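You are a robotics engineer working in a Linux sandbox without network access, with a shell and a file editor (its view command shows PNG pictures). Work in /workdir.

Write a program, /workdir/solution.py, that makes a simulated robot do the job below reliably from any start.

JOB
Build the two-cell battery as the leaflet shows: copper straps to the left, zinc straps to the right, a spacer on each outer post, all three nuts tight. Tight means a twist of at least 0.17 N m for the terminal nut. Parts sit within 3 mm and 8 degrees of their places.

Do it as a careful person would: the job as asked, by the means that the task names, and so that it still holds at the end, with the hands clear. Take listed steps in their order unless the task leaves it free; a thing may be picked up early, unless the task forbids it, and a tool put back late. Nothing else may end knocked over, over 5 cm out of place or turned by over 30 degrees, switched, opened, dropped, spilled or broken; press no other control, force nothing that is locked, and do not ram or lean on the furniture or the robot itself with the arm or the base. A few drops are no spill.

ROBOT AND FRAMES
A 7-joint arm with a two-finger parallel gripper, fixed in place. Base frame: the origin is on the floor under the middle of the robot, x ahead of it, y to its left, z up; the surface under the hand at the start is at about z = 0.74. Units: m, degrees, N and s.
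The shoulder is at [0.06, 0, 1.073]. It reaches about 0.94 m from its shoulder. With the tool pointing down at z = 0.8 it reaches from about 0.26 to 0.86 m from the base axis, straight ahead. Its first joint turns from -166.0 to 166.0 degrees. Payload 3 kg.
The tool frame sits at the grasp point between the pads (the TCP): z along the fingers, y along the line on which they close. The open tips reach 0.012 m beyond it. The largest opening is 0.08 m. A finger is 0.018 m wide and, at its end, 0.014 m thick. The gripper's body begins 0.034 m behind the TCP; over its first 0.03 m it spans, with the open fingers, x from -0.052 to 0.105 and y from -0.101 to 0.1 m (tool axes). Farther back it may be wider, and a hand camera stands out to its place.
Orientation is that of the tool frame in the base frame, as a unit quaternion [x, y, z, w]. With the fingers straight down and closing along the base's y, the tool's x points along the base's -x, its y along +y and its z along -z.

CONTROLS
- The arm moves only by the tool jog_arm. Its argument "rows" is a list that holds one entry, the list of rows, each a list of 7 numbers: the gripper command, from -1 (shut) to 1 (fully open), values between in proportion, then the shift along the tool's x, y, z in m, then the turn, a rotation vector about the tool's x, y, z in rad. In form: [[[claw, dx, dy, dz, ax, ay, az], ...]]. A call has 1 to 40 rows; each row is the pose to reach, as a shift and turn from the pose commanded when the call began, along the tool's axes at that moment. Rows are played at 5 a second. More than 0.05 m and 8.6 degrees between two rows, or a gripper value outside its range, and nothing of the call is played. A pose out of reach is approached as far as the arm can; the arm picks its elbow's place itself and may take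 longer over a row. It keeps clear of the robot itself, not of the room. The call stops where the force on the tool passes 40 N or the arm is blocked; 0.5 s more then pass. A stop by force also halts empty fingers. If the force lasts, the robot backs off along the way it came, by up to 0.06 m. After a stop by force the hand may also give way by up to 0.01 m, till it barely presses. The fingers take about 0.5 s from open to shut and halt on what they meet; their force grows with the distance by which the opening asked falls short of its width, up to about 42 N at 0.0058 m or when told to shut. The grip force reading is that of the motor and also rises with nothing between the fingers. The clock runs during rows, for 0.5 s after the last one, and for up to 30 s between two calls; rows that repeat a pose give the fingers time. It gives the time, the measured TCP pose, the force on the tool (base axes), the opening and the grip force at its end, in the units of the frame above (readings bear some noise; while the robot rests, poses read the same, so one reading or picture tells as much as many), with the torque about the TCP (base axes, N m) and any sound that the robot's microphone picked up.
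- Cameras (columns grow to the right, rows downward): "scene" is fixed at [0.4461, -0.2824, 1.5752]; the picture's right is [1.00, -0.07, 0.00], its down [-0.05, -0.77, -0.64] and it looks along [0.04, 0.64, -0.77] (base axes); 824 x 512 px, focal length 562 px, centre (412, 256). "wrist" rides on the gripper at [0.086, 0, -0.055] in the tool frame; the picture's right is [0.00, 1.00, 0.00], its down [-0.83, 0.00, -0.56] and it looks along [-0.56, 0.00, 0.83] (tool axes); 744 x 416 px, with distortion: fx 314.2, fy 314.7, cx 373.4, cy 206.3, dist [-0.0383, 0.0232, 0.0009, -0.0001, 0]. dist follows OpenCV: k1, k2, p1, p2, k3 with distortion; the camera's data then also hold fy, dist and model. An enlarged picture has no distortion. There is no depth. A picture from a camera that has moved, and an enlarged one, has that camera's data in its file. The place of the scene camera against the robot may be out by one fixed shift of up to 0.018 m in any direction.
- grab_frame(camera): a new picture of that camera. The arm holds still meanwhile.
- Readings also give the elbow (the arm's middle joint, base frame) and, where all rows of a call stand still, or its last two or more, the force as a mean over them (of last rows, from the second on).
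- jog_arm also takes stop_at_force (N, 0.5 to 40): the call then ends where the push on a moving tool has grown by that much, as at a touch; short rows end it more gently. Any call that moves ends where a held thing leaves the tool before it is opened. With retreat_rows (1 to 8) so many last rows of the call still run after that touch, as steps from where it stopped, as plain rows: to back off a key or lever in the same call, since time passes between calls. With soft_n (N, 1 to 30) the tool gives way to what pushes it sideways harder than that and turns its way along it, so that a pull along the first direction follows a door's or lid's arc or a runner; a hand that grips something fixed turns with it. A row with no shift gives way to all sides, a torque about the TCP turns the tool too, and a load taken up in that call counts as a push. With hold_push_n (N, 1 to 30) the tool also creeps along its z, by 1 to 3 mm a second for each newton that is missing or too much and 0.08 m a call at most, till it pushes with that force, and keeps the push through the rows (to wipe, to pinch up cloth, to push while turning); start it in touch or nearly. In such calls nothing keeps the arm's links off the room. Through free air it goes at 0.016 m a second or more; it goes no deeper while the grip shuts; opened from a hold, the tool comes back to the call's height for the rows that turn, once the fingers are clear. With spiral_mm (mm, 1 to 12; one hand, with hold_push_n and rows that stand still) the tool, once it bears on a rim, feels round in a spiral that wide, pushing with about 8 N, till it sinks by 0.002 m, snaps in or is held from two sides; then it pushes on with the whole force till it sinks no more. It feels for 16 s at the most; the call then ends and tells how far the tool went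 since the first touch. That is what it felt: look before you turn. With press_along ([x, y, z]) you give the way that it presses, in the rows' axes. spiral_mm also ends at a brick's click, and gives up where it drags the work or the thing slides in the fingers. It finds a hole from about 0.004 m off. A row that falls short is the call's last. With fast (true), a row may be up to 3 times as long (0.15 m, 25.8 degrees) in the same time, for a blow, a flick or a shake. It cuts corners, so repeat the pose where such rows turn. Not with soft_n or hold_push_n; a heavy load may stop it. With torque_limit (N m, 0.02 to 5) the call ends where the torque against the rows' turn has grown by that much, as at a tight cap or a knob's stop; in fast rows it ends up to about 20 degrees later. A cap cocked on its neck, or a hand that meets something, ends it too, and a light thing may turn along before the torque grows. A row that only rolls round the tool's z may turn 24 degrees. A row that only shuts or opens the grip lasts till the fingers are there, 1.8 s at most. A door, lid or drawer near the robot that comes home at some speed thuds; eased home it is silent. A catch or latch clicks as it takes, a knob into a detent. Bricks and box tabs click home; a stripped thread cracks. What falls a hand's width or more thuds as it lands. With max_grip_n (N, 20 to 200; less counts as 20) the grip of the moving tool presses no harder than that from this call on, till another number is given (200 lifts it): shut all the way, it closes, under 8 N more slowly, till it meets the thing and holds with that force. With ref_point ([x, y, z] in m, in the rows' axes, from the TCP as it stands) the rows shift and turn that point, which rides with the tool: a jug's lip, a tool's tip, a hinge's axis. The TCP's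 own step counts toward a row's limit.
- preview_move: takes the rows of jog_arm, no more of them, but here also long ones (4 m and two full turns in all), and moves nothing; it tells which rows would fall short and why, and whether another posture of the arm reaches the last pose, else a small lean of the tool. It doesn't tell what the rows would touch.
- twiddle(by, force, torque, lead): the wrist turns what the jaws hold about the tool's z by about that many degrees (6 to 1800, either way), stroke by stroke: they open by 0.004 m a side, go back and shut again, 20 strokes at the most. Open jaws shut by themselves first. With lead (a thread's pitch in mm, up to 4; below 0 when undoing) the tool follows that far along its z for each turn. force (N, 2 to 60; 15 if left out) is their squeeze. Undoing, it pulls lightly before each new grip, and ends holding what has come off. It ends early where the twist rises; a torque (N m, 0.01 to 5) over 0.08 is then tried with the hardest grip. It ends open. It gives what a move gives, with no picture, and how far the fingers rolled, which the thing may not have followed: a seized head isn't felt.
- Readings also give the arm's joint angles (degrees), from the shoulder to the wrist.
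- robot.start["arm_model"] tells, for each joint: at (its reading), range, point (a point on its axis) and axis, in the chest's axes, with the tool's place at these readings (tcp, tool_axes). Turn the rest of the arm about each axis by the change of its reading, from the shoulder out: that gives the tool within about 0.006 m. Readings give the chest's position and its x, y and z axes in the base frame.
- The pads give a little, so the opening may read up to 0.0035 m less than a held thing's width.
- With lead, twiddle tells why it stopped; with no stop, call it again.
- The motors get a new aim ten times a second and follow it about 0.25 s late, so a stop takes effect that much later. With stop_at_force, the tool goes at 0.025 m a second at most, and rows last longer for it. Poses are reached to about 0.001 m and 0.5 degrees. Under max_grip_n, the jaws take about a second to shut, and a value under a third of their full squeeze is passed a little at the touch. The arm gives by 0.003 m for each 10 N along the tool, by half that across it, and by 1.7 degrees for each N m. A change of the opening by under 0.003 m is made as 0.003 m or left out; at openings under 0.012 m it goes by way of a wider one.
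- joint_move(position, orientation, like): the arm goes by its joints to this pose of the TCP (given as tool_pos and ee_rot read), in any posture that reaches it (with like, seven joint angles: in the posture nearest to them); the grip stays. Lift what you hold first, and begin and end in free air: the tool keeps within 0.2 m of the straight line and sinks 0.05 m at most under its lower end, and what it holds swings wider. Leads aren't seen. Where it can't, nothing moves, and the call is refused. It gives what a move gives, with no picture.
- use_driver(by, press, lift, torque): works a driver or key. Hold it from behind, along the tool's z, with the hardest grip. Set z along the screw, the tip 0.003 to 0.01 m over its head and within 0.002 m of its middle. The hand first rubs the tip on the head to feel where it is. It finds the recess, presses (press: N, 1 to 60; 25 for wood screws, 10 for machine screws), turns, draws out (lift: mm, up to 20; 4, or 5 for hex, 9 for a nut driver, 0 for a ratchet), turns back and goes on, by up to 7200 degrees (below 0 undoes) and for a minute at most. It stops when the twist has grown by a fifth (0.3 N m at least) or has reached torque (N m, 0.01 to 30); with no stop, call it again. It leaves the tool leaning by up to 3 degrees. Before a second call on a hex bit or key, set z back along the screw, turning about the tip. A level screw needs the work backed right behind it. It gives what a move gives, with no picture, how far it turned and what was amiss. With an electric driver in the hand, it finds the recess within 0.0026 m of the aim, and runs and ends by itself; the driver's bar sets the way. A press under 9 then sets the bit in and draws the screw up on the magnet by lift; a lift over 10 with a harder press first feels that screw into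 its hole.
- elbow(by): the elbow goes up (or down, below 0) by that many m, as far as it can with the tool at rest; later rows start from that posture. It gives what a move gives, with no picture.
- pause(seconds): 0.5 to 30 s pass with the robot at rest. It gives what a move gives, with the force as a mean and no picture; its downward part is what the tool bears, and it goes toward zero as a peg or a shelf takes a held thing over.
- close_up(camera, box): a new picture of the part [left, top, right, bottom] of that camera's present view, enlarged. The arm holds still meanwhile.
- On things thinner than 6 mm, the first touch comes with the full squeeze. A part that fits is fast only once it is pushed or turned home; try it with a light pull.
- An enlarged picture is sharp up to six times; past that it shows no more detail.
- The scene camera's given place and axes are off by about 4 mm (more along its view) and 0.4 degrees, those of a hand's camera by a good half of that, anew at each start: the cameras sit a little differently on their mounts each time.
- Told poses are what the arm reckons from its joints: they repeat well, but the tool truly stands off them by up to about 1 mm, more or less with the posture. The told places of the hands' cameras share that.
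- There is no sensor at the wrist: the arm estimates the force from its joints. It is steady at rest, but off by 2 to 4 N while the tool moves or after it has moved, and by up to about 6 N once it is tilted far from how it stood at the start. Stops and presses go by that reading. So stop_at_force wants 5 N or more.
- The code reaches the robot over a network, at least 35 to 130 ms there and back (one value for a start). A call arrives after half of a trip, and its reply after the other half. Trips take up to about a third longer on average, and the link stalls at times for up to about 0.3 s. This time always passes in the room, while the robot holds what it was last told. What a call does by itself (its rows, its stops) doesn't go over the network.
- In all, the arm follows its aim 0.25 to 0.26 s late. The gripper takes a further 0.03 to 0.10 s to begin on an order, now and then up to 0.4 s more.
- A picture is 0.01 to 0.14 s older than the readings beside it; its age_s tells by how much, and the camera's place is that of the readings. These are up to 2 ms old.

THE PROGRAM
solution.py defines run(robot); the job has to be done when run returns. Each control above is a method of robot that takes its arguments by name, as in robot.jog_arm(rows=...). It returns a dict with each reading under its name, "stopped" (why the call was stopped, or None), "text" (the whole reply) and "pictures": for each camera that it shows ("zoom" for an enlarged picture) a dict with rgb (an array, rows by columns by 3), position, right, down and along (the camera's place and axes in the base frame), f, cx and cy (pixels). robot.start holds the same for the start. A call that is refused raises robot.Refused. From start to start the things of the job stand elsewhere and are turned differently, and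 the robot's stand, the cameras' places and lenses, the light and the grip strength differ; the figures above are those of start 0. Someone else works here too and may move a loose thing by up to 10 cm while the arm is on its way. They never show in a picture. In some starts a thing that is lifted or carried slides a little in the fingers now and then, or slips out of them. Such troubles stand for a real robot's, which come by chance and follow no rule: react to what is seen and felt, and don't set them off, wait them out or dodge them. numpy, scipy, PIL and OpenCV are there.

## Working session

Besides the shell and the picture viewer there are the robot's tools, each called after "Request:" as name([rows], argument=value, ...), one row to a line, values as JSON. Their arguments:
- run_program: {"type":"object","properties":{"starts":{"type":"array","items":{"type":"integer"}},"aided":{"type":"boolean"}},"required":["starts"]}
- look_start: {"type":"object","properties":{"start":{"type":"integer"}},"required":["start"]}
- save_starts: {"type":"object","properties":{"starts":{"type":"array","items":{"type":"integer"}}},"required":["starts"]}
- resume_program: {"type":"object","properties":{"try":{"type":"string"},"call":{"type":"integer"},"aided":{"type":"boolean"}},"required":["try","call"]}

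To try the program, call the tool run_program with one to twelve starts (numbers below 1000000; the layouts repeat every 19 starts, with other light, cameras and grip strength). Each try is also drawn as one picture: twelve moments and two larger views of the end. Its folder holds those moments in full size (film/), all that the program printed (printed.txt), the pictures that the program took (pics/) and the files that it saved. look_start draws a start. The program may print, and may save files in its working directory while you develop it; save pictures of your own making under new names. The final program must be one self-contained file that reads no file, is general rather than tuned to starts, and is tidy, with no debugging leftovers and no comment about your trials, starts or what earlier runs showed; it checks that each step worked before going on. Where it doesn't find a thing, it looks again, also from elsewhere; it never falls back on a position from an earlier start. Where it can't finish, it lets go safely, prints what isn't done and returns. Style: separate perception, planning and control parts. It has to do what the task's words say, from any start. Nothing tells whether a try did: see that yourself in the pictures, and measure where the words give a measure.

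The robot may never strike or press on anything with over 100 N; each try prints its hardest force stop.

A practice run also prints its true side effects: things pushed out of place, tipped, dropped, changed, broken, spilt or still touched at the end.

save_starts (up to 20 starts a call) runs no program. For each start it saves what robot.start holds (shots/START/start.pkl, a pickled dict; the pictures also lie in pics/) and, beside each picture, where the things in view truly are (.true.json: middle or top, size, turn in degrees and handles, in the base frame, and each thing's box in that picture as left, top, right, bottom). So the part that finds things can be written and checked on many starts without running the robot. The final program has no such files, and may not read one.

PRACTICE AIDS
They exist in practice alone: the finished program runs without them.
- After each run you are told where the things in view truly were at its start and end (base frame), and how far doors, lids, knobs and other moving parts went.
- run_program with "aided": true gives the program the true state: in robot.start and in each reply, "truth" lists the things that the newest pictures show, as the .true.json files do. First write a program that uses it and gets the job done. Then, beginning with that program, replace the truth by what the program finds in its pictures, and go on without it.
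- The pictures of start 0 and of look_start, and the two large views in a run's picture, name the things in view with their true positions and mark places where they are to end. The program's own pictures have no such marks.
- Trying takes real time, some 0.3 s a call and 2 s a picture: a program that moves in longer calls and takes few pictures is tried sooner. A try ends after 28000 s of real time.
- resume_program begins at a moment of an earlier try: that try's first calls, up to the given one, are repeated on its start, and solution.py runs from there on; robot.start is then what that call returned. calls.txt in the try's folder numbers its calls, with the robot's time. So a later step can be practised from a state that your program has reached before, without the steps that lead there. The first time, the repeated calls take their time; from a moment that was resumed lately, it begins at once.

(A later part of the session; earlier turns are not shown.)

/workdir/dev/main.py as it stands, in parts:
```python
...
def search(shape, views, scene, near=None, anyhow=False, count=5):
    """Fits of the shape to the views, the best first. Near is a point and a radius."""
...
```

```bash
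cd /workdir; cat dev/src/45_grasps.py; cat dev/harness.py dev/solution_dev.py dev/build.py dev/sum.sh dev/lg.sh dev/nuts.py; df -h /workdir | tail -1; du -sh runs
```

```text
# ======================================================================================
# Planning: where the parts belong, and how to hold them
# ======================================================================================

@dataclass
class Seat:
    """A part's place in the base's frame.

    Post is the x of the stud that it goes over, early how far above its place it is let go.
    """
    name: str
    shape: Shape
    pose: np.ndarray
    post: float = None
    early: float = 0.0


def leaflet_steps():
    """The seats, in the leaflet's order. A nut's seat is the start of its thread."""
    cells = (("left", -POST_PITCH / 2), ("right", POST_PITCH / 2))
    posts = (("left", -POST_PITCH), ("middle", 0.0), ("right", POST_PITCH))
    floor, layer = BASE_TOP + JAR.body.floor, SPACER.body.high

    def in_cells(shape, z, strap=0):
        return [Seat(f"{side} {shape.name}", shape, pose((x, 0.0, z), turn(UP, 90.0 - 90.0 * strap)),
                     x + strap * STRAP_REACH if strap else None) for side, x in cells]

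    def on_posts(shape, heights, early=0.0):
        return [Seat(f"{side} {shape.name}", shape, pose((x, 0.0, FLANGE_TOP + z)), x, early)
                for (side, x), z in zip(posts, heights) if z is not None]

    return [*in_cells(JAR, BASE_TOP), *in_cells(SLEEVE, floor, strap=-1), *in_cells(POT, floor),
            *on_posts(SPACER, (layer, None, 0.0), early=0.004),
            *in_cells(ROD, floor + POT.body.floor, strap=1),
            *on_posts(NUT, [2 * layer + THREAD] * 3)]


FINGER_GAP = 0.005
TURNS = pose(rotation=turn(UP, np.arange(0.0, 360.0, 15.0)))
DETOUR_COST = 6.0


@dataclass
class Transfer:
    """Takes a part to a target pose. Grip is the tool's pose in the part's frame."""
    part: Thing
    grip: np.ndarray = None
    target: np.ndarray = None
    cost: float = np.inf


def openings(shape):
    """The jaws' opening on the part, and just clear of it."""
    return 2 * shape.body.radius, min(2 * (shape.body.radius + FINGER_GAP), WIDEST)


@cache
def grips(shape):
    """Tool poses that hold a part across its body, and their costs, the best first."""
    body, tilts = shape.body, np.r_[10, 20, 30, 38, 45, 52, 60, 90, 128, 135, 142, 160]
    pitch, depth, offset = grid(np.r_[0, tilts, -tilts, 180],
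                                np.array([3.5, 5.5, 8, 10.5, 13, 18, 26, 36, 48]) / 1000,
                                np.array([0, 3, -3, 6, -6, 8.5, -8.5]) / 1000).T
    sin, cos = np.abs(heading(90.0 - pitch)[:, :2].T)
    inset = depth - PAD_HALF * sin - (PAD_TIP - PAD_BACK) / 2 * cos
    z = np.where(np.abs(pitch) <= 90, body.high - inset, body.low + inset)
    tools = backed_off(pose(np.column_stack([offset, 0 * z, z]), hand_rotation(0.0, pitch)),
                       (PAD_TIP + PAD_BACK) / 2)
    line = apply(invert(tools), grid([-0.0012, 0.0012], [0.0], steps(body.low, body.high, 0.0005)))
    on_pad = (np.abs(line[..., 0]) < PAD_HALF) & (line[..., 2] > PAD_BACK) & (
        line[..., 2] < PAD_TIP - 0.001)
    height = body.high - body.low
    held = on_pad.reshape(len(tools), 2, -1).mean(axis=2).min(axis=1) * height / min(height, 0.017)
    cost = (6.0 * np.maximum(1.0 - held, 0.0) ** 2 + 80.0 * np.abs(offset) + 10.0 * depth
            + 0.4 * (pitch % 180 != 0))
    return [(tools[k], cost[k]) for k in np.argsort(cost) if held[k] > 0.35]


def fouls_hand(shape, tools):
    """Which of a stack of grips have some of the part in the way of the hand."""
    shut, wide = openings(shape)
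    points = apply(invert(tools), shape.hull)
    in_way = np.zeros(points.shape[:2], bool)
    for box in HAND + fingers(shut + 0.0025, wide):
        beside = (points[..., :2] < np.subtract(box.low[:2], 0.001)) | (
            points[..., :2] > np.add(box.high[:2], 0.001))
        in_way |= ~beside.any(axis=2) & (points[..., 2] < box.high[2] + 0.0005)
    return in_way.any(axis=1)


def blindness(shape, tools):
    """The cost of a stack of grips from which the camera sees little of the part's lug."""
    marks = np.concatenate([shape.lug.ring(radius, z, 6)[0] for radius, z in (
        (shape.lug.radius, shape.lug.high), (0.003, shape.lug.low - 0.012))])
    in_hand, eye = apply(invert(tools), marks), CAMERA_MOUNT[:3, 3]
    seen = apply(invert(CAMERA_MOUNT), in_hand)
    hidden = (np.abs(seen[..., :2]) > seen[..., 2:] * FIELD_OF_VIEW).any(axis=2)
    points = in_hand.reshape(-1, 3)
    for box in fingers(*[openings(shape)[0]] * 2):
        hidden |= box.blocks(points, unit(eye - points)).reshape(hidden.shape)
    askew = wrap(bearing(apply(tools, eye)))
    return np.where(hidden.mean(axis=1) > 0.5, np.inf, 5.0 * hidden.mean(axis=1) + (askew / 90) ** 2)


def hand_cost(tools, shape, ground, cost):
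    """Adds how tight it is to come to a stack of tool poses and to leave them."""
    cost = cost.copy()
    for distance, weight in ((0.0, 1.0), (0.02, 0.2), (BACK_OFF, 0.2)):
        open_ = np.isfinite(cost)
        if open_.any():
            back = backed_off(tools[open_], distance)
            cost[open_] += weight * crowding(back, ground, *openings(shape))
    return cost


def levelled(T):
    """The turn about a part's axis after which its y axis is level."""
    return pose(rotation=turn(UP, bearing(T[2, :3]) if lean(T) > 5 else 0.0))


def plan_transfer(part, targets, ground, keep_yaw=False):
    """The best way to take a part to one of the targets.

    The part may end turned about its axis unless keep_yaw is set; then there is one target.
    """
    shape, best = part.shape, Transfer(part)
    turns = levelled(part.pose) @ TURNS
    ends = targets @ turns if keep_yaw else targets
    for grip, flaw in grips(shape):
        if flaw >= best.cost:
            break
        at_part, at_end = part.pose @ turns @ grip, ends @ grip
        take, put = posture_cost(at_part), posture_cost(at_end, steady=True)

        def totals():
            return flaw + take + (put if keep_yaw else put.min())

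        if totals().min() >= best.cost:
            continue
        take[fouls_hand(shape, grip[None] if shape.round else turns @ grip) | np.isinf(take)] = np.inf
        if keep_yaw:
            take += blindness(shape, turns @ grip)
        take[totals() >= best.cost] = np.inf
        take = hand_cost(at_part, shape, ground, take)
        put[flaw + put + (take if keep_yaw else take.min()) >= best.cost] = np.inf
        put = hand_cost(at_end, shape, ground, put)
        k = totals().argmin()
        if totals()[k] < best.cost:
            end = ends[k if keep_yaw else put.argmin()]
            best = Transfer(part, turns[k] @ grip, end @ invert(turns[k]), totals()[k])
    return best


def plan_seating(part, seat_pose, ground):
    if part.shape.round:
        return plan_transfer(part, seat_pose @ TURNS, ground)
    return plan_transfer(part, seat_pose, ground, keep_yaw=True)


def free_spot(scene, ground):
    """The most open place on the table that is within easy reach."""
    depth, width = scene.table_size
    spots = apply(scene.table, grid(np.arange(0.09, depth, 0.02),
                                    np.arange(0.05 - width / 2, width / 2 - 0.05, 0.02), [TABLE_Z]))
    radii = np.arange(0.0, 0.15, 0.01)
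    around = (heading(np.arange(0.0, 360.0, 10.0))[:, None] * radii[:, None])
    heights = ground.height(spots[:, None, None] + around, level=2) - TABLE_Z
    room = np.where(heights > 0.002, radii + 0.5 * np.maximum(0.06 - heights, 0.0), 0.15)
    room = np.where((heights[..., :6] > 0.002).any(axis=(1, 2)), -1.0, room.min(axis=(1, 2)))
    return spots[np.argmax(room - np.maximum(np.abs(span(spots, SHOULDER) - 0.5) - 0.1, 0.0))]


def resting_on(spot, shape, tilt):
    """Poses of a part that is set down on a spot with some tilt, turned any way."""
    R = turn(EY, tilt)
    return pose(spot - UP * (shape.hull @ R[2]).min()) @ TURNS @ pose(rotation=R)


def plan_regrasp(part, scene, ground):
    """The best way to set a part down in the open: upright, or else on its side."""
    spot = free_spot(scene, ground)
    tilts = [(0.0,), (12.0, -12.0)] + ([(90.0, -90.0)] if part.shape.round else [])
    for choice in tilts:
        targets = np.concatenate([resting_on(spot, part.shape, tilt) for tilt in choice])
        transfer = plan_transfer(part, targets, ground)
        if np.isfinite(transfer.cost):
            break
    transfer.cost += DETOUR_COST
    return transfer


def plan_set_down(load, scene):
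    """Where in the open a part can be set down as the hand holds it now."""
    ground = Ground(scene)
    spot = free_spot(scene, ground)
    targets = np.concatenate([resting_on(spot, load.shape, tilt)
                              for tilt in (0.0, 30.0, -30.0, 90.0, -90.0)])
    hand = np.r_[HAND_POINTS, finger_points(*openings(load.shape), 0.005)]
    fall = np.maximum(TABLE_Z - apply(targets @ invert(load.pose), hand)[..., 2].min(axis=1), 0.0)
    targets = shifted(targets, np.outer(fall, UP))
    cost = posture_cost(targets @ invert(load.pose)) + lean(targets) / 10.0 + 200.0 * fall
    return targets[cost.argmin()]


def plan_twiddle(foot):
    """The upright grip on a nut on its stud, with the wrist wound back for long strokes."""
    return pose(foot + (NUT.body.high + PAD_TIP - 0.009) * UP,
                hand_rotation(azimuth(foot) + ROLL_MIDDLE + ROLL_RANGE / 2))


def on_base(part, base):
    return bool((BASE.body.distance(apply(invert(base) @ part.pose, part.shape.hull) * [1, 1, 0])
                 < 0.001).any())


def sits(part, seat, base):
    """Whether a part is on its seat, well within what the job allows."""
    off = invert(base @ seat.pose) @ part.pose
    play = part.shape.lug is None and seat.post is not None
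    aside = span(apply(off, [np.zeros(3), 2 * part.shape.middle]), 0.0).max()
    low = -THREAD if part.shape is NUT else 0.0
    yaw = bearing(off[:3, 0]) if part.shape.lug else 0.0
    return bool(aside < (0.003 if play else 0.0023) and low - 0.003 < off[2, 3] < 0.003
                and lean(off) < 6.0 and abs(yaw) < 5.0)


"""Development wrapper: logs calls, saves views, logs fits against the truth."""
import sys,time,pickle,cv2,numpy as np,os,resource,traceback
sys.path.insert(0,'/workdir/dev')
cv2.setNumThreads(1)
np.set_printoptions(precision=4,suppress=True,linewidth=200)
OUT=sys.stdout
class Spy:
    def __init__(s,robot): s.r=robot; s.start=robot.start; s.Refused=robot.Refused; s.n=0; s.last=robot.start; s.truth=robot.start.get('truth'); s.t=robot.start['t']
    def __getattr__(s,name):
        f=getattr(s.r,name)
        def call(**kw):
            r=f(**kw); s.n+=1
            if 'tool_pos' in r: s.last=r
            if r.get('truth'): s.truth=r['truth']
            if name not in('close_up','preview_move'):
                o={k:v for k,v in kw.items() if k!='rows'}
                extra={k:v for k,v in r.items() if k not in STD}
                print('#%d %s n=%d %s t=%.0f p=%s F=%s w=%.4f j=%s %s %s'%(s.n,name[:3],len(kw.get('rows',[[]])[0]),o or '',r['t'],r['tool_pos'],r['wrist_force'],r['width'],[round(j) for j in r['joint angles']],'STOP '+r['stopped'] if r['stopped'] else '',extra or ''))
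            return r
        return call
STD={'stopped','text','t','tool_pos','ee_rot','wrist_force','moment','width','grip_force','joint angles','elbow','chest position','chest axes','pictures','truth','scene','wrist','mean force',"joints allow a turn about the tool's z of"}
TN={'jar':'battery jar','copper sleeve':'copper sleeve','porous pot':'porous pot','zinc rod':'zinc rod','spacer':'spacer washer','nut':'terminal nut','parts board':'parts board','rod block':'rod block','leaflet':'leaflet'}
def mm(v): return '['+' '.join('%.1f'%(1000*x) for x in v)+']'
def setup(M,robot):
    sys.stdout=open('log.txt','w',buffering=1)
    spy=Spy(robot); look=M.Arm.look; count=[0]
    def logged(self,points=None):
        v=look(self,points); v.name='v%03d'%count[0]; count[0]+=1
        cv2.imwrite(v.name+'.png',v.rgb[:,:,::-1],[cv2.IMWRITE_PNG_COMPRESSION,1])
        pickle.dump(dict(position=v.told[:3,3],right=v.told[:3,0],down=v.told[:3,1],along=v.told[:3,2],f=v.f,cx=v.centre[0]+.5,cy=v.centre[1]+.5,tp=self.tool[:3,3],tR=self.tool[:3,:3],w=self.width,truth=spy.truth,seat=self.camera.seat,cast=self.camera.cast),open(v.name+'.pkl','wb'))
        print('#%d look %s f=%.0f'%(spy.n,v.name,v.f)); return v
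    M.Arm.look=logged
    def versus(shape,T):
        c=[t for t in spy.truth or [] if t['name']==TN.get(shape.name)]
        if not c: return ''
        P=M.apply(T,shape.hull); mid=(P.min(0)+P.max(0))/2
        if shape.lug and M.lean(T)<10: mid=M.apply(T,(shape.hull.min(0)+shape.hull.max(0))/2)
        t=min(c,key=lambda t:np.linalg.norm(mid-t['centre']))
        s='TRUTH d=%s tilt %s'%(mm(mid-t['centre']),t['tilt'])
        if shape.lug: s+=' dyaw %.1f'%M.wrap(M.bearing(T[:3,0])-t['yaw']-(180 if shape is M.SLEEVE else 0))
        return s
    depth=[0]; fits=[]
    def traced(name):
        f=getattr(M,name)
        def g(*a,**k):
            depth[0]+=1
            try: r=f(*a,**k)
            finally: depth[0]-=1
            if depth[0]==0:
                shape=a[0]
                if name=='search':
                    print('  search',shape.name,'anyhow' if len(a)>4 and a[4] else '',' | '.join('q%.2f s%.1f %s l%.0f %s'%(x.quality,x.seen,x.pose[:3,3].round(3),M.lean(x.pose),versus(shape,x.pose)) for x in r[:5]))
                elif name!='calibrate':
                    guess,views=(a[1]@a[2],[a[3]]) if name=='locate_held' else (a[1],a[2])
                    d=M.invert(guess)@r.pose
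                    fits.append((name,shape.name,[v.name for v in views],guess,r.pose,r.quality,r.seen,[(s.name,T) for s,T in (k.get('others') or (a[-1] if name!='fit_shape' else []))]))
                    pickle.dump(fits,open('fits.pkl','wb'))
                    print('  %s %s q%.2f s%.2f moved %s rot %s lean %.1f %s'%(name,shape.name,r.quality,r.seen,mm(M.apply(r.pose,shape.middle)-M.apply(guess,shape.middle)),np.degrees(M.Rotation.from_matrix(d[:3,:3]).as_rotvec()).round(1),M.lean(r.pose),versus(shape,r.pose)))
            return r
        setattr(M,name,g)
    for n in('search','locate','locate_held','fit_shape','calibrate'): traced(n)
    choose=M.Builder.choose
    def chosen(self,seat):
        sc=self.scene
        pickle.dump(dict(table=sc.table,size=sc.table_size,things=[(t.shape.name,t.pose) for t in sc.things],settled=[t.settled for t in sc.things],seat=self.arm.camera.seat,cast=self.arm.camera.cast),open('scene.pkl' if not os.path.exists('scene.pkl') else 'scene_%d.pkl'%spy.n,'wb'))
        out=choose(self,seat); t,direct=out; a,b=t.part.pose@t.grip,t.target@t.grip
        print('== %s %s cost %.1f depth %.4f off %.4f tilt %.0f/%.0f roll %.0f/%.0f r %.2f at %s  [%s]'%(seat.name,'direct' if direct else 'STAGE',t.cost,t.part.shape.body.high-t.grip[2,3]+.012,M.span(t.grip[:3,3],0),180-M.lean(a),180-M.lean(b),*[M.swing_and_yaw(x)[1]-M.azimuth(x[:3,3]) for x in (a,b)],M.span(a[:3,3],M.SHOULDER),t.part.pose[:3,3].round(3),usage()))
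        return out
    M.Builder.choose=chosen
    sits=M.sits
    def sat(part,seat,base):
        r=sits(part,seat,base); off=M.invert(base@seat.pose)@part.pose
        if sys._getframe(1).f_code.co_name!='fill': return r
        print('  SITS' if r else '  NOT SEATED',seat.name,mm(off[:3,3]),'lean %.1f yaw %.1f'%(M.lean(off),M.bearing(off[:3,0]) if part.shape.lug else 0)); return r
    M.sits=sat
    def say(*a):
        print('!!',*a); print(*a,file=OUT)
    M.print=say
    return spy
T0=time.time()
def usage():
    u=resource.getrusage(resource.RUSAGE_SELF); return 'real %.0f cpu %.0f s %.0f MB'%(time.time()-T0,u.ru_utime+u.ru_stime,u.ru_maxrss/1024)
def run(M,robot):
    spy=setup(M,robot)
    try: M.run(spy)
    except Exception:
        traceback.print_exc(file=sys.stdout); raise
    finally: print('END',usage()); print(usage(),'sim',spy.last['t'],file=OUT)
import sys; sys.path.insert(0,'/workdir/dev')
import harness, main
def run(robot): harness.run(main,robot)
import glob
src=''.join(open(f).read() for f in sorted(glob.glob('/workdir/dev/src/*.py'))).rstrip()+'\n'
open('/workdir/dev/main.py','w').write(src)
#!/bin/bash
# sum.sh run... : plans and setbacks in brief
for r in "$@"; do echo "--- $r"; awk '/^== /{printf "%s%s%s", (n++?" | ":""), substr($2,1,1) substr($3,1,3), ($0~/STAGE/?"*":"")} /hold_push/{printf " GROPE"} /^!! /{printf " <%s>", substr($0,index($0,":")+2,28)} /locate_held/{h++} /^== /{h=0} /locate_held/&&h>2{printf "+"} END{print ""}' runs/$r/log.txt; done
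#!/bin/bash
# lg.sh run from-pattern nlines : compact log excerpt
grep -A$3 -m1 -E "$2" runs/$1/log.txt | sed -e "s/{'stop_at_force': 8.0}/feel/" -e 's/ j=\[[^]]*\]//' -e 's/STOP stopped in/STOP/' -e 's/: the force on the tool changed by as much.*/ touch/' -e 's/, / /g' | cut -c1-${4:-170}
import sys,re,pickle,numpy as np
for r in sys.argv[1:]:
    d='/workdir/runs/'+r; L=open(d+'/log.txt').read().split('\n'); out=[]
    for i,l in enumerate(L):
        if l.startswith('== ') and ' nut' in l: out.append('\n  '+l[3:9])
        if ' twi ' in l:
            p=np.array(eval(re.search(r'p=(\[.*?\])',l).group(1)))
            v=next((re.search(r'look (v\d+)',x).group(1) for x in L[i:] if ' look ' in x),None)
            tr=[t for t in pickle.load(open(f'{d}/{v}.pkl','rb'))['truth'] or [] if t['name']=='terminal nut'] if v else []
            t=min(tr,key=lambda t:np.linalg.norm(p-t['centre'])) if tr else None
            out.append('%s/%s%s%s>%s'%(re.search(r"rolled': (-?\d+)",l).group(1),re.search(r"strokes': (\d+)",l).group(1),'!' if 'asked for' in l else '?' if 'STOP' in l else '','H' if 'heard' in l else '',t and '%d,%.0f'%(1000*t['foot_top_z'][0],t['yaw'])))
    print(r,' '.join(out))
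/dev/vda        252G  2.4G   79G   3% /
878M	runs
```

```bash
cd /workdir; python dev/nuts.py 013_start38 013_start39 013_start43 013_start47 013_start50 013_start56; grep " twi " runs/013_start38/log.txt | cut -c1-420 | head -12; ls runs/008_start0 | head -20
```

```text
013_start38 
  left n 1160/7>853,-41 1160/7>850,26 682/6!>850,19 
  middle 1160/7>853,40 1127/8>850,96 1160/7>850,93 980/6>850,90 1160/7>850,89 
  middle 800/7>850,87 520/5!>850,86 
  right  1150/7>853,162 1150/7>850,-141 926/7>850,-144 675/6!>850,-148
013_start39 
  left n 1150/7>853,-33 1025/8!>850,24 
  middle 
  middle 1150/7>853,154 1052/8!>850,-159 
  right  1150/7>853,-11 1150/7>850,48 467/5!>850,42
013_start43 
  left n 1130/7>853,-174 1140/7>850,-135 960/6>850,-141 842/7!>850,-144 
  middle 1140/7>853,160 1140/7>850,-158 1140/8>850,-165 960/6>850,-168 562/8!>850,-169 
  right  1130/7>853,-172 1085/8!>850,-135
013_start47 
  left n 1150/7>853,-96 1053/8!>850,-45 
  middle 1150/7>853,-50 1061/8!>850,3 
  right  
  right  
  right  1150/7>853,90 1092/8>850,138 873/8!>850,134
013_start50 
  left n 1140/7>853,-162 1067/8!>850,-116 
  middle 1150/7>853,-116 1062/8!>850,-68 
  right  1150/7>853,125 1026/8!>850,179
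013_start56 
  left n 1150/7>853,-150 1150/7>850,-92 931/9!>850,-99 
  middle 1150/7>853,130 1150/7>850,-175 332/4!>850,-178 
  right  1140/7>853,36 1053/8!>850,80
#260 twi n=0 {'by': 1800.0, 'force': 15.0, 'torque': 0.26, 'lead': 1.0} t=598 p=[0.4938, 0.3807, 0.8703] F=[0.2, 0.8, 0.6] w=0.0351 j=[82, 29, -41, 121, 30, 41, 118]  {'fingers rolled': 1160.0, 'strokes': 7}
#269 twi n=0 {'by': 1800.0, 'force': 15.0, 'torque': 0.26, 'lead': 1.0} t=678 p=[0.4939, 0.3805, 0.8669] F=[0.2, -1.3, 2.2] w=0.0351 j=[82, 29, -41, 120, 30, 41, 118]  {'fingers rolled': 1160.0, 'strokes': 7}
#278 twi n=0 {'by': 1800.0, 'force': 15.0, 'torque': 0.26, 'lead': 1.0} t=751 p=[0.4934, 0.3804, 0.8676] F=[1.0, -0.1, 1.9] w=0.0351 j=[60, 23, -19, 122, 12, 37, 52] STOP the twist at the wrist rose to the torque asked for {'fingers rolled': 682.0, 'strokes': 6}
#306 twi n=0 {'by': 1800.0, 'force': 15.0, 'torque': 0.26, 'lead': 1.0} t=862 p=[0.5644, 0.3095, 0.8698] F=[1.1, -0.3, 1.4] w=0.0351 j=[70, 31, -40, 117, 30, 43, 118]  {'fingers rolled': 1160.0, 'strokes': 7}
#314 twi n=0 {'by': 1800.0, 'force': 15.0, 'torque': 0.26, 'lead': 1.0} t=950 p=[0.5643, 0.3092, 0.8668] F=[-0.2, -0.1, 1.1] w=0.0348 j=[50, 25, -18, 118, 12, 39, 98]  {'fingers rolled': 1127.0, 'strokes': 8}
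#322 twi n=0 {'by': 1800.0, 'force': 15.0, 'torque': 0.26, 'lead': 1.0} t=1037 p=[0.5645, 0.3097, 0.8678] F=[0.7, 0.1, 1.8] w=0.0351 j=[71, 31, -41, 117, 30, 42, 119]  {'fingers rolled': 1160.0, 'strokes': 7}
#330 twi n=0 {'by': 1800.0, 'force': 15.0, 'torque': 0.26, 'lead': 1.0} t=1114 p=[0.5644, 0.3093, 0.8674] F=[-1.1, 0.1, 1.1] w=0.0348 j=[69, 30, -39, 117, 29, 42, 118]  {'fingers rolled': 980.0, 'strokes': 6}
#339 twi n=0 {'by': 1800.0, 'force': 15.0, 'torque': 0.26, 'lead': 1.0} t=1199 p=[0.5642, 0.3093, 0.8679] F=[0.2, -0.2, 1.5] w=0.0351 j=[69, 30, -39, 118, 29, 41, 118]  {'fingers rolled': 1160.0, 'strokes': 7}
#350 twi n=0 {'by': 1800.0, 'force': 15.0, 'torque': 0.26, 'lead': 1.0} t=1281 p=[0.5646, 0.3103, 0.868] F=[-0.7, -0.9, 1.0] w=0.0351 j=[69, 31, -39, 117, 28, 42, 119]  {'fingers rolled': 800.0, 'strokes': 7}
#359 twi n=0 {'by': 1800.0, 'force': 15.0, 'torque': 0.26, 'lead': 1.0} t=1342 p=[0.5648, 0.3094, 0.868] F=[0.5, -0.2, 1.1] w=0.0348 j=[48, 25, -17, 118, 12, 39, 49] STOP the twist at the wrist rose to the torque asked for {'fingers rolled': 520.0, 'strokes': 5}
#387 twi n=0 {'by': 1800.0, 'force': 15.0, 'torque': 0.26, 'lead': 1.0} t=1450 p=[0.6349, 0.2384, 0.8709] F=[0.8, 0.5, 1.2] w=0.0354 j=[41, 29, -20, 111, 14, 41, 119]  {'fingers rolled': 1150.0, 'strokes': 7}
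#395 twi n=0 {'by': 1800.0, 'force': 15.0, 'torque': 0.26, 'lead': 1.0} t=1528 p=[0.6352, 0.2391, 0.8677] F=[0.2, 0.0, 1.9] w=0.0342 j=[41, 30, -20, 111, 15, 41, 119]  {'fingers rolled': 1150.0, 'strokes': 7}
calls.txt
film
film.png
log.txt
n.pkl
n.png
pics
printed.txt
solution.py
```

```bash
cd /workdir; cat runs/008_start0/printed.txt | cut -c1-260 | tail -60
```

```text
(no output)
```

```bash
cd /workdir; cat runs/008_start0/solution.py | head -60; cut -c1-250 runs/008_start0/log.txt | tail -50
```

```text
import sys,time; sys.path.insert(0,'/workdir/dev')
from lib import *
def run(robot):
    sys.stdout=open('log.txt','w',buffering=1)
    a=Arm(robot); a.g=-1
    def show(r):
        a.take(r); print({k:v for k,v in r.items() if k not in('text','pictures','truth','joint angles','elbow','chest position','chest axes',"joints allow a turn about the tool's z of",'ee_rot','wrist_force','tool_pos','mean force')}, 'psi %.1f'%np.degrees(np.arctan2(-a.R[1,0],-a.R[0,0])))
    def nut(n): print([(t['yaw'],t['foot_top_z']) for t in a.pic(n,[250,200,500,416])['truth'] if t['name']=='terminal nut' and t['centre'][2]>.8])
    show(robot.pause(seconds=0.5))
    show(robot.jog_arm(rows=[[[-1,0,0,0,0,0,0]]],max_grip_n=200))
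    for i in range(24):
        show(robot.jog_arm(rows=[[[-1,0,0,0,0,0,np.radians(1+(i>9)*3)*k] for k in (1,2,2,2)]]))
        if i%3==0: nut('n')
{'stopped': None, 't': 424.6, 'moment': [-0.08, -0.01, -0.06], 'width': 0.0343, 'grip_force': 0.0} psi 84.5
{'stopped': None, 't': 425.6, 'moment': [-0.09, -0.02, -0.05], 'width': 0.0221, 'grip_force': 41.9} psi 84.5
{'stopped': None, 't': 426.9, 'moment': [-0.12, -0.09, 0.33], 'width': 0.0221, 'grip_force': 41.7} psi 83.0
[(164.0, [0.85, 0.864])]
{'stopped': None, 't': 428.4, 'moment': [-0.03, -0.08, 0.35], 'width': 0.0221, 'grip_force': 41.9} psi 81.0
{'stopped': None, 't': 429.8, 'moment': [-0.01, -0.12, 0.35], 'width': 0.0221, 'grip_force': 42.0} psi 78.9
{'stopped': None, 't': 431.2, 'moment': [-0.11, 0.09, 0.37], 'width': 0.0221, 'grip_force': 42.6} psi 77.0
[(158.0, [0.85, 0.864])]
{'stopped': None, 't': 432.7, 'moment': [-0.18, -0.12, 0.35], 'width': 0.0221, 'grip_force': 42.2} psi 75.3
{'stopped': None, 't': 434.2, 'moment': [-0.04, 0.07, 0.32], 'width': 0.0221, 'grip_force': 41.5} psi 73.1
{'stopped': None, 't': 435.6, 'moment': [-0.19, -0.1, 0.4], 'width': 0.0221, 'grip_force': 42.0} psi 71.2
[(158.0, [0.85, 0.864])]
{'stopped': None, 't': 437.1, 'moment': [-0.33, -0.13, 0.39], 'width': 0.0221, 'grip_force': 42.0} psi 69.2
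{'stopped': None, 't': 438.5, 'moment': [-0.05, -0.05, 0.33], 'width': 0.0221, 'grip_force': 41.6} psi 66.7
{'stopped': None, 't': 439.9, 'moment': [-0.09, -0.07, 0.23], 'width': 0.0221, 'grip_force': 42.0} psi 65.0
[(158.0, [0.85, 0.864])]
{'stopped': None, 't': 441.4, 'moment': [-0.15, -0.02, 0.11], 'width': 0.0218, 'grip_force': 42.0} psi 57.1
{'stopped': None, 't': 442.7, 'moment': [-0.08, 0.15, 0.2], 'width': 0.0216, 'grip_force': 41.9} psi 49.2
{'stopped': None, 't': 444.1, 'moment': [-0.09, 0.13, 0.2], 'width': 0.0216, 'grip_force': 41.7} psi 41.1
[(158.0, [0.85, 0.864])]
{'stopped': None, 't': 445.6, 'moment': [-0.03, -0.11, 0.43], 'width': 0.0218, 'grip_force': 42.1} psi 33.4
{'stopped': None, 't': 447.0, 'moment': [-0.11, -0.15, 0.33], 'width': 0.0221, 'grip_force': 42.3} psi 25.0
{'stopped': None, 't': 448.4, 'moment': [-0.09, -0.09, 0.06], 'width': 0.0218, 'grip_force': 41.8} psi 16.9
[(158.0, [0.85, 0.864])]
{'stopped': None, 't': 449.9, 'moment': [-0.2, -0.07, 0.31], 'width': 0.0216, 'grip_force': 41.5} psi 9.3
{'stopped': None, 't': 451.3, 'moment': [-0.05, -0.02, 0.26], 'width': 0.0216, 'grip_force': 42.2} psi 0.9
{'stopped': None, 't': 452.6, 'moment': [-0.12, -0.08, 0.06], 'width': 0.0216, 'grip_force': 41.5} psi -7.2
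[(158.0, [0.85, 0.864])]
{'stopped': None, 't': 454.1, 'moment': [0.03, -0.1, 0.3], 'width': 0.0218, 'grip_force': 42.0} psi -14.7
{'stopped': None, 't': 455.5, 'moment': [-0.29, 0.02, 0.17], 'width': 0.0221, 'grip_force': 41.5} psi -23.1
{'stopped': None, 't': 456.9, 'moment': [-0.21, -0.06, 0.18], 'width': 0.0218, 'grip_force': 42.1} psi -31.1
[(158.0, [0.85, 0.864])]
{'stopped': None, 't': 458.4, 'moment': [-0.16, -0.11, 0.24], 'width': 0.0216, 'grip_force': 41.7} psi -38.9
{'stopped': None, 't': 459.8, 'moment': [0.04, -0.19, 0.11], 'width': 0.0216, 'grip_force': 41.9} psi -47.1
```

```bash
cd /workdir; grep -n -B6 -A12 "slipped" runs/013_start47/log.txt | cut -c1-260 | head -70; grep -l "left the tool" runs/*/log.txt; grep -c "" runs/013_start47/calls.txt; sed -n 100,104p runs/013_start47/calls.txt | cut -c1-200
```

```text
149-  locate copper sleeve q0.87 s0.82 moved [-0.0 -0.2 -0.1] rot [ 0.   0.  -0.1] lean 0.1 TRUTH d=[1.2 0.7 0.4] tilt 0 dyaw -0.0
150-  NOT SEATED left copper sleeve [159.6 161.8 -15.9] lean 0.1 yaw 105.1
151-#112 jog n=3  t=259 p=[0.3026, 0.4155, 0.8643] F=[-3.4, -0.6, 1.2] w=0.0601 j=[57, 10, 2, 141, 0, 28, -15]  
152-#113 jog n=14 {'stop_at_force': 8.0} t=262 p=[0.3028, 0.4156, 0.8099] F=[-1.2, -1.0, 2.8] w=0.0601 j=[57, 19, 2, 140, -2, 21, -14]  
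153-#114 jog n=1 {'max_grip_n': 22.0} t=264 p=[0.3028, 0.4156, 0.8098] F=[-1.2, -1.0, 3.0] w=0.0485 j=[57, 19, 2, 140, -2, 21, -14]  
154-#115 jog n=29  t=266 p=[0.3027, 0.4151, 0.9383] F=[-1.0, -1.8, -0.5] w=0.0335 j=[56, 0, 4, 140, 0, 39, -16] STOP stopped in row 9: the held thing left the tool; the commanded pose is now the measured one {'stopped in row 9': 'the held thing left the tool; 
155:!! left copper sleeve: the part slipped out of the fingers
156-#116 jog n=1  t=267 p=[0.3028, 0.4148, 0.9385] F=[-0.9, -1.6, -0.3] w=0.0436 j=[56, 0, 4, 140, 0, 39, -16]  
157-#117 jog n=10 {'stop_at_force': 8.0} t=270 p=[0.3029, 0.4148, 0.9689] F=[-1.6, -2.1, 0.1] w=0.0436 j=[55, -3, 4, 139, 0, 44, -16]  
158-#118 jog n=11  t=272 p=[0.2903, 0.4082, 0.9797] F=[0.2, -1.7, -0.7] w=0.0796 j=[53, 3, 4, 127, 9, 67, 23]  
159-#119 look v026 f=311
160-#120 jog n=16  t=276 p=[0.3095, 0.4021, 0.9797] F=[-2.2, 0.0, -0.6] w=0.0796 j=[54, 0, 9, 131, -18, 61, -46]  
161-#121 look v027 f=311
162-  locate copper sleeve q0.40 s1.06 moved [-5.7 -5.4 -0.0] rot [ 0.1  0.1 -3.8] lean 0.1 TRUTH d=[-72.9 -50.5 16.1] tilt 0 dyaw 9.1
163-  locate rod block q0.00 s0.00 moved [0.0 0.0 0.0] rot [-0.1 -0.1 -0. ] lean 0.0 
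164-  locate parts board q0.78 s1.14 moved [1.4 -1.0 -0.8] rot [-0.1  0.   0.1] lean 0.1 TRUTH d=[2.7 -0.3 -1.2] tilt 0
165-  locate copper sleeve q0.85 s0.37 moved [1.2 0.6 -0.5] rot [0.2 0.1 0.6] lean 0.0 TRUTH d=[2.8 2.0 -0.5] tilt 0 dyaw 0.5
166-  locate porous pot q0.87 s0.48 moved [0.9 -0.6 -0.2] rot [ 0.   0.2 -0. ] lean 0.0 TRUTH d=[1.4 -0.1 0.6] tilt 0
167-  locate porous pot q0.83 s0.09 moved [-0.5 -0.1 1.4] rot [-1.1  2.   0. ] lean 2.2 TRUTH d=[0.5 0.9 2.2] tilt 0
--
349-  locate zinc rod q0.89 s0.84 moved [-0.3 0.4 -0.5] rot [ 0.1 -0.  -0.2] lean 0.1 TRUTH d=[1.1 1.0 0.3] tilt 0 dyaw 0.3
350-  NOT SEATED left zinc rod [264.4 63.4 -14.9] lean 0.1 yaw 0.4
351-#247 jog n=3  t=532 p=[0.7617, 0.2736, 0.8986] F=[-1.9, -1.0, -1.0] w=0.0241 j=[12, 49, 14, 71, -12, 61, -109]  
352-#248 jog n=14 {'stop_at_force': 8.0} t=535 p=[0.7615, 0.2748, 0.8436] F=[-1.6, -0.2, 0.9] w=0.0241 j=[12, 54, 13, 71, -12, 56, -108]  
353-#249 jog n=1 {'max_grip_n': 60.0} t=536 p=[0.7612, 0.2743, 0.8435] F=[-1.2, -0.7, 0.7] w=0.0137 j=[12, 54, 13, 71, -12, 56, -108]  
354-#250 jog n=21  t=537 p=[0.7613, 0.2749, 0.8931] F=[-0.5, -1.8, -0.3] w=0.0000 j=[12, 49, 14, 71, -12, 60, -108] STOP stopped in row 4: the held thing left the tool; the commanded pose is now the measured one {'stopped in row 4': 'the held thing left the to
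355:!! left zinc rod: the part slipped out of the fingers
356-#251 jog n=1  t=538 p=[0.7611, 0.2747, 0.8929] F=[-0.8, -1.4, -0.2] w=0.0100 j=[12, 49, 14, 71, -12, 61, -108]  
357-#252 jog n=10 {'stop_at_force': 8.0} t=541 p=[0.7613, 0.2746, 0.923] F=[-2.4, -0.5, -0.2] w=0.0100 j=[12, 47, 14, 70, -12, 64, -109]  
358-#253 jog n=19  t=546 p=[0.7275, 0.28, 0.9668] F=[-2.2, -2.1, 1.3] w=0.0796 j=[23, 44, -2, 67, 6, 77, 2]  
359-#254 jog n=5  t=547 p=[0.7194, 0.2815, 0.9755] F=[-1.6, -0.1, 0.1] w=0.0796 j=[25, 44, -6, 66, 9, 81, 27]  
360-#255 look v053 f=311
361-#256 jog n=16  t=551 p=[0.7592, 0.2609, 0.9791] F=[-1.6, 1.0, 0.5] w=0.0796 j=[24, 54, 1, 49, -16, 88, -54]  
362-#257 look v054 f=311
363-  locate zinc rod q0.59 s0.63 moved [2.0 0.4 0.5] rot [1.1 2.4 0.3] lean 2.7 TRUTH d=[-228.3 143.9 15.0] tilt 0 dyaw 0.2
364-  locate rod block q0.86 s1.78 moved [0.0 0.3 -0.1] rot [-0.  -0.  -0.1] lean 0.1 TRUTH d=[1.2 1.3 0.2] tilt 0
365-  locate parts board q0.86 s1.25 moved [-1.7 1.2 -0.2] rot [ 0.1  0.  -0.2] lean 0.1 TRUTH d=[1.0 1.0 -1.4] tilt 0
366-  locate zinc rod q0.77 s1.67 moved [0.2 0.5 -0.4] rot [ 0.1  0.  -0.1] lean 0.1 TRUTH d=[1.4 1.2 0.3] tilt 0 dyaw 0.2
367-  locate nut q0.83 s0.78 moved [-0.5 1.5 -0.2] rot [-0. -0. -0.] lean 0.0 TRUTH d=[0.6 2.1 -0.7] tilt 0
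runs/006_start0/log.txt
runs/011_start23/log.txt
runs/013_start47/log.txt
461
100 233.4 s jog_arm
101 240.0 s jog_arm
102 241.0 s jog_arm
103 242.0 s jog_arm
104 243.0 s jog_arm
```

```bash
cd /workdir; for r in runs/01[0-3]*; do echo $r $(grep -c "left the tool" $r/log.txt) $(grep -c "^== " $r/log.txt) $(grep -c "turned in the" $r/log.txt); done; grep -h "locate_held" runs/013*/log.txt | awk '{print $2,$3,$4,$5,$6,$7,$8,$9,$10,$11,$12,$13,$14}' | python3 -c "
import sys,re
import numpy as np
for l in sys.stdin:
    m=re.search(r'moved \[(.*?)\] rot \[(.*?)\]',l)
    if m:
        a=np.array(m.group(1).split(),float); b=np.array(m.group(2).split(),float)
        if np.linalg.norm(a)>2.5 or np.abs(b[:2]).max()>4: print(l.strip())
"
```

```text
runs/010_start19 0 0 0
runs/010_start21 0 0 0
runs/010_start22 0 0 0
runs/010_start23 0 0 0
runs/010_start24 0 0 0
runs/010_start25 0 0 0
runs/010_start27 0 0 0
runs/010_start29 0 0 0
runs/011_start19 0 11 0
runs/011_start23 1 16 0
runs/012_start0 0 0 0
runs/013_start38 0 15 0
runs/013_start39 0 14 0
runs/013_start43 0 14 0
runs/013_start47 2 19 0
runs/013_start50 0 13 0
runs/013_start56 0 14 0
porous pot q0.65 s0.84 moved [-0.8 0.2 -5.6] rot [-0.2 -0.1 0. ]
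porous pot q0.65 s0.80 moved [-0.3 0.2 -3.1] rot [-0.4 0.2 -0.1] lean
porous pot q0.64 s0.81 moved [-1.1 -0.1 -3.9] rot [-0.3 0.1 0. ]
zinc rod q0.78 s0.70 moved [-1.1 0.4 -3.2] rot [ 0. 2.2 -5.8]
```

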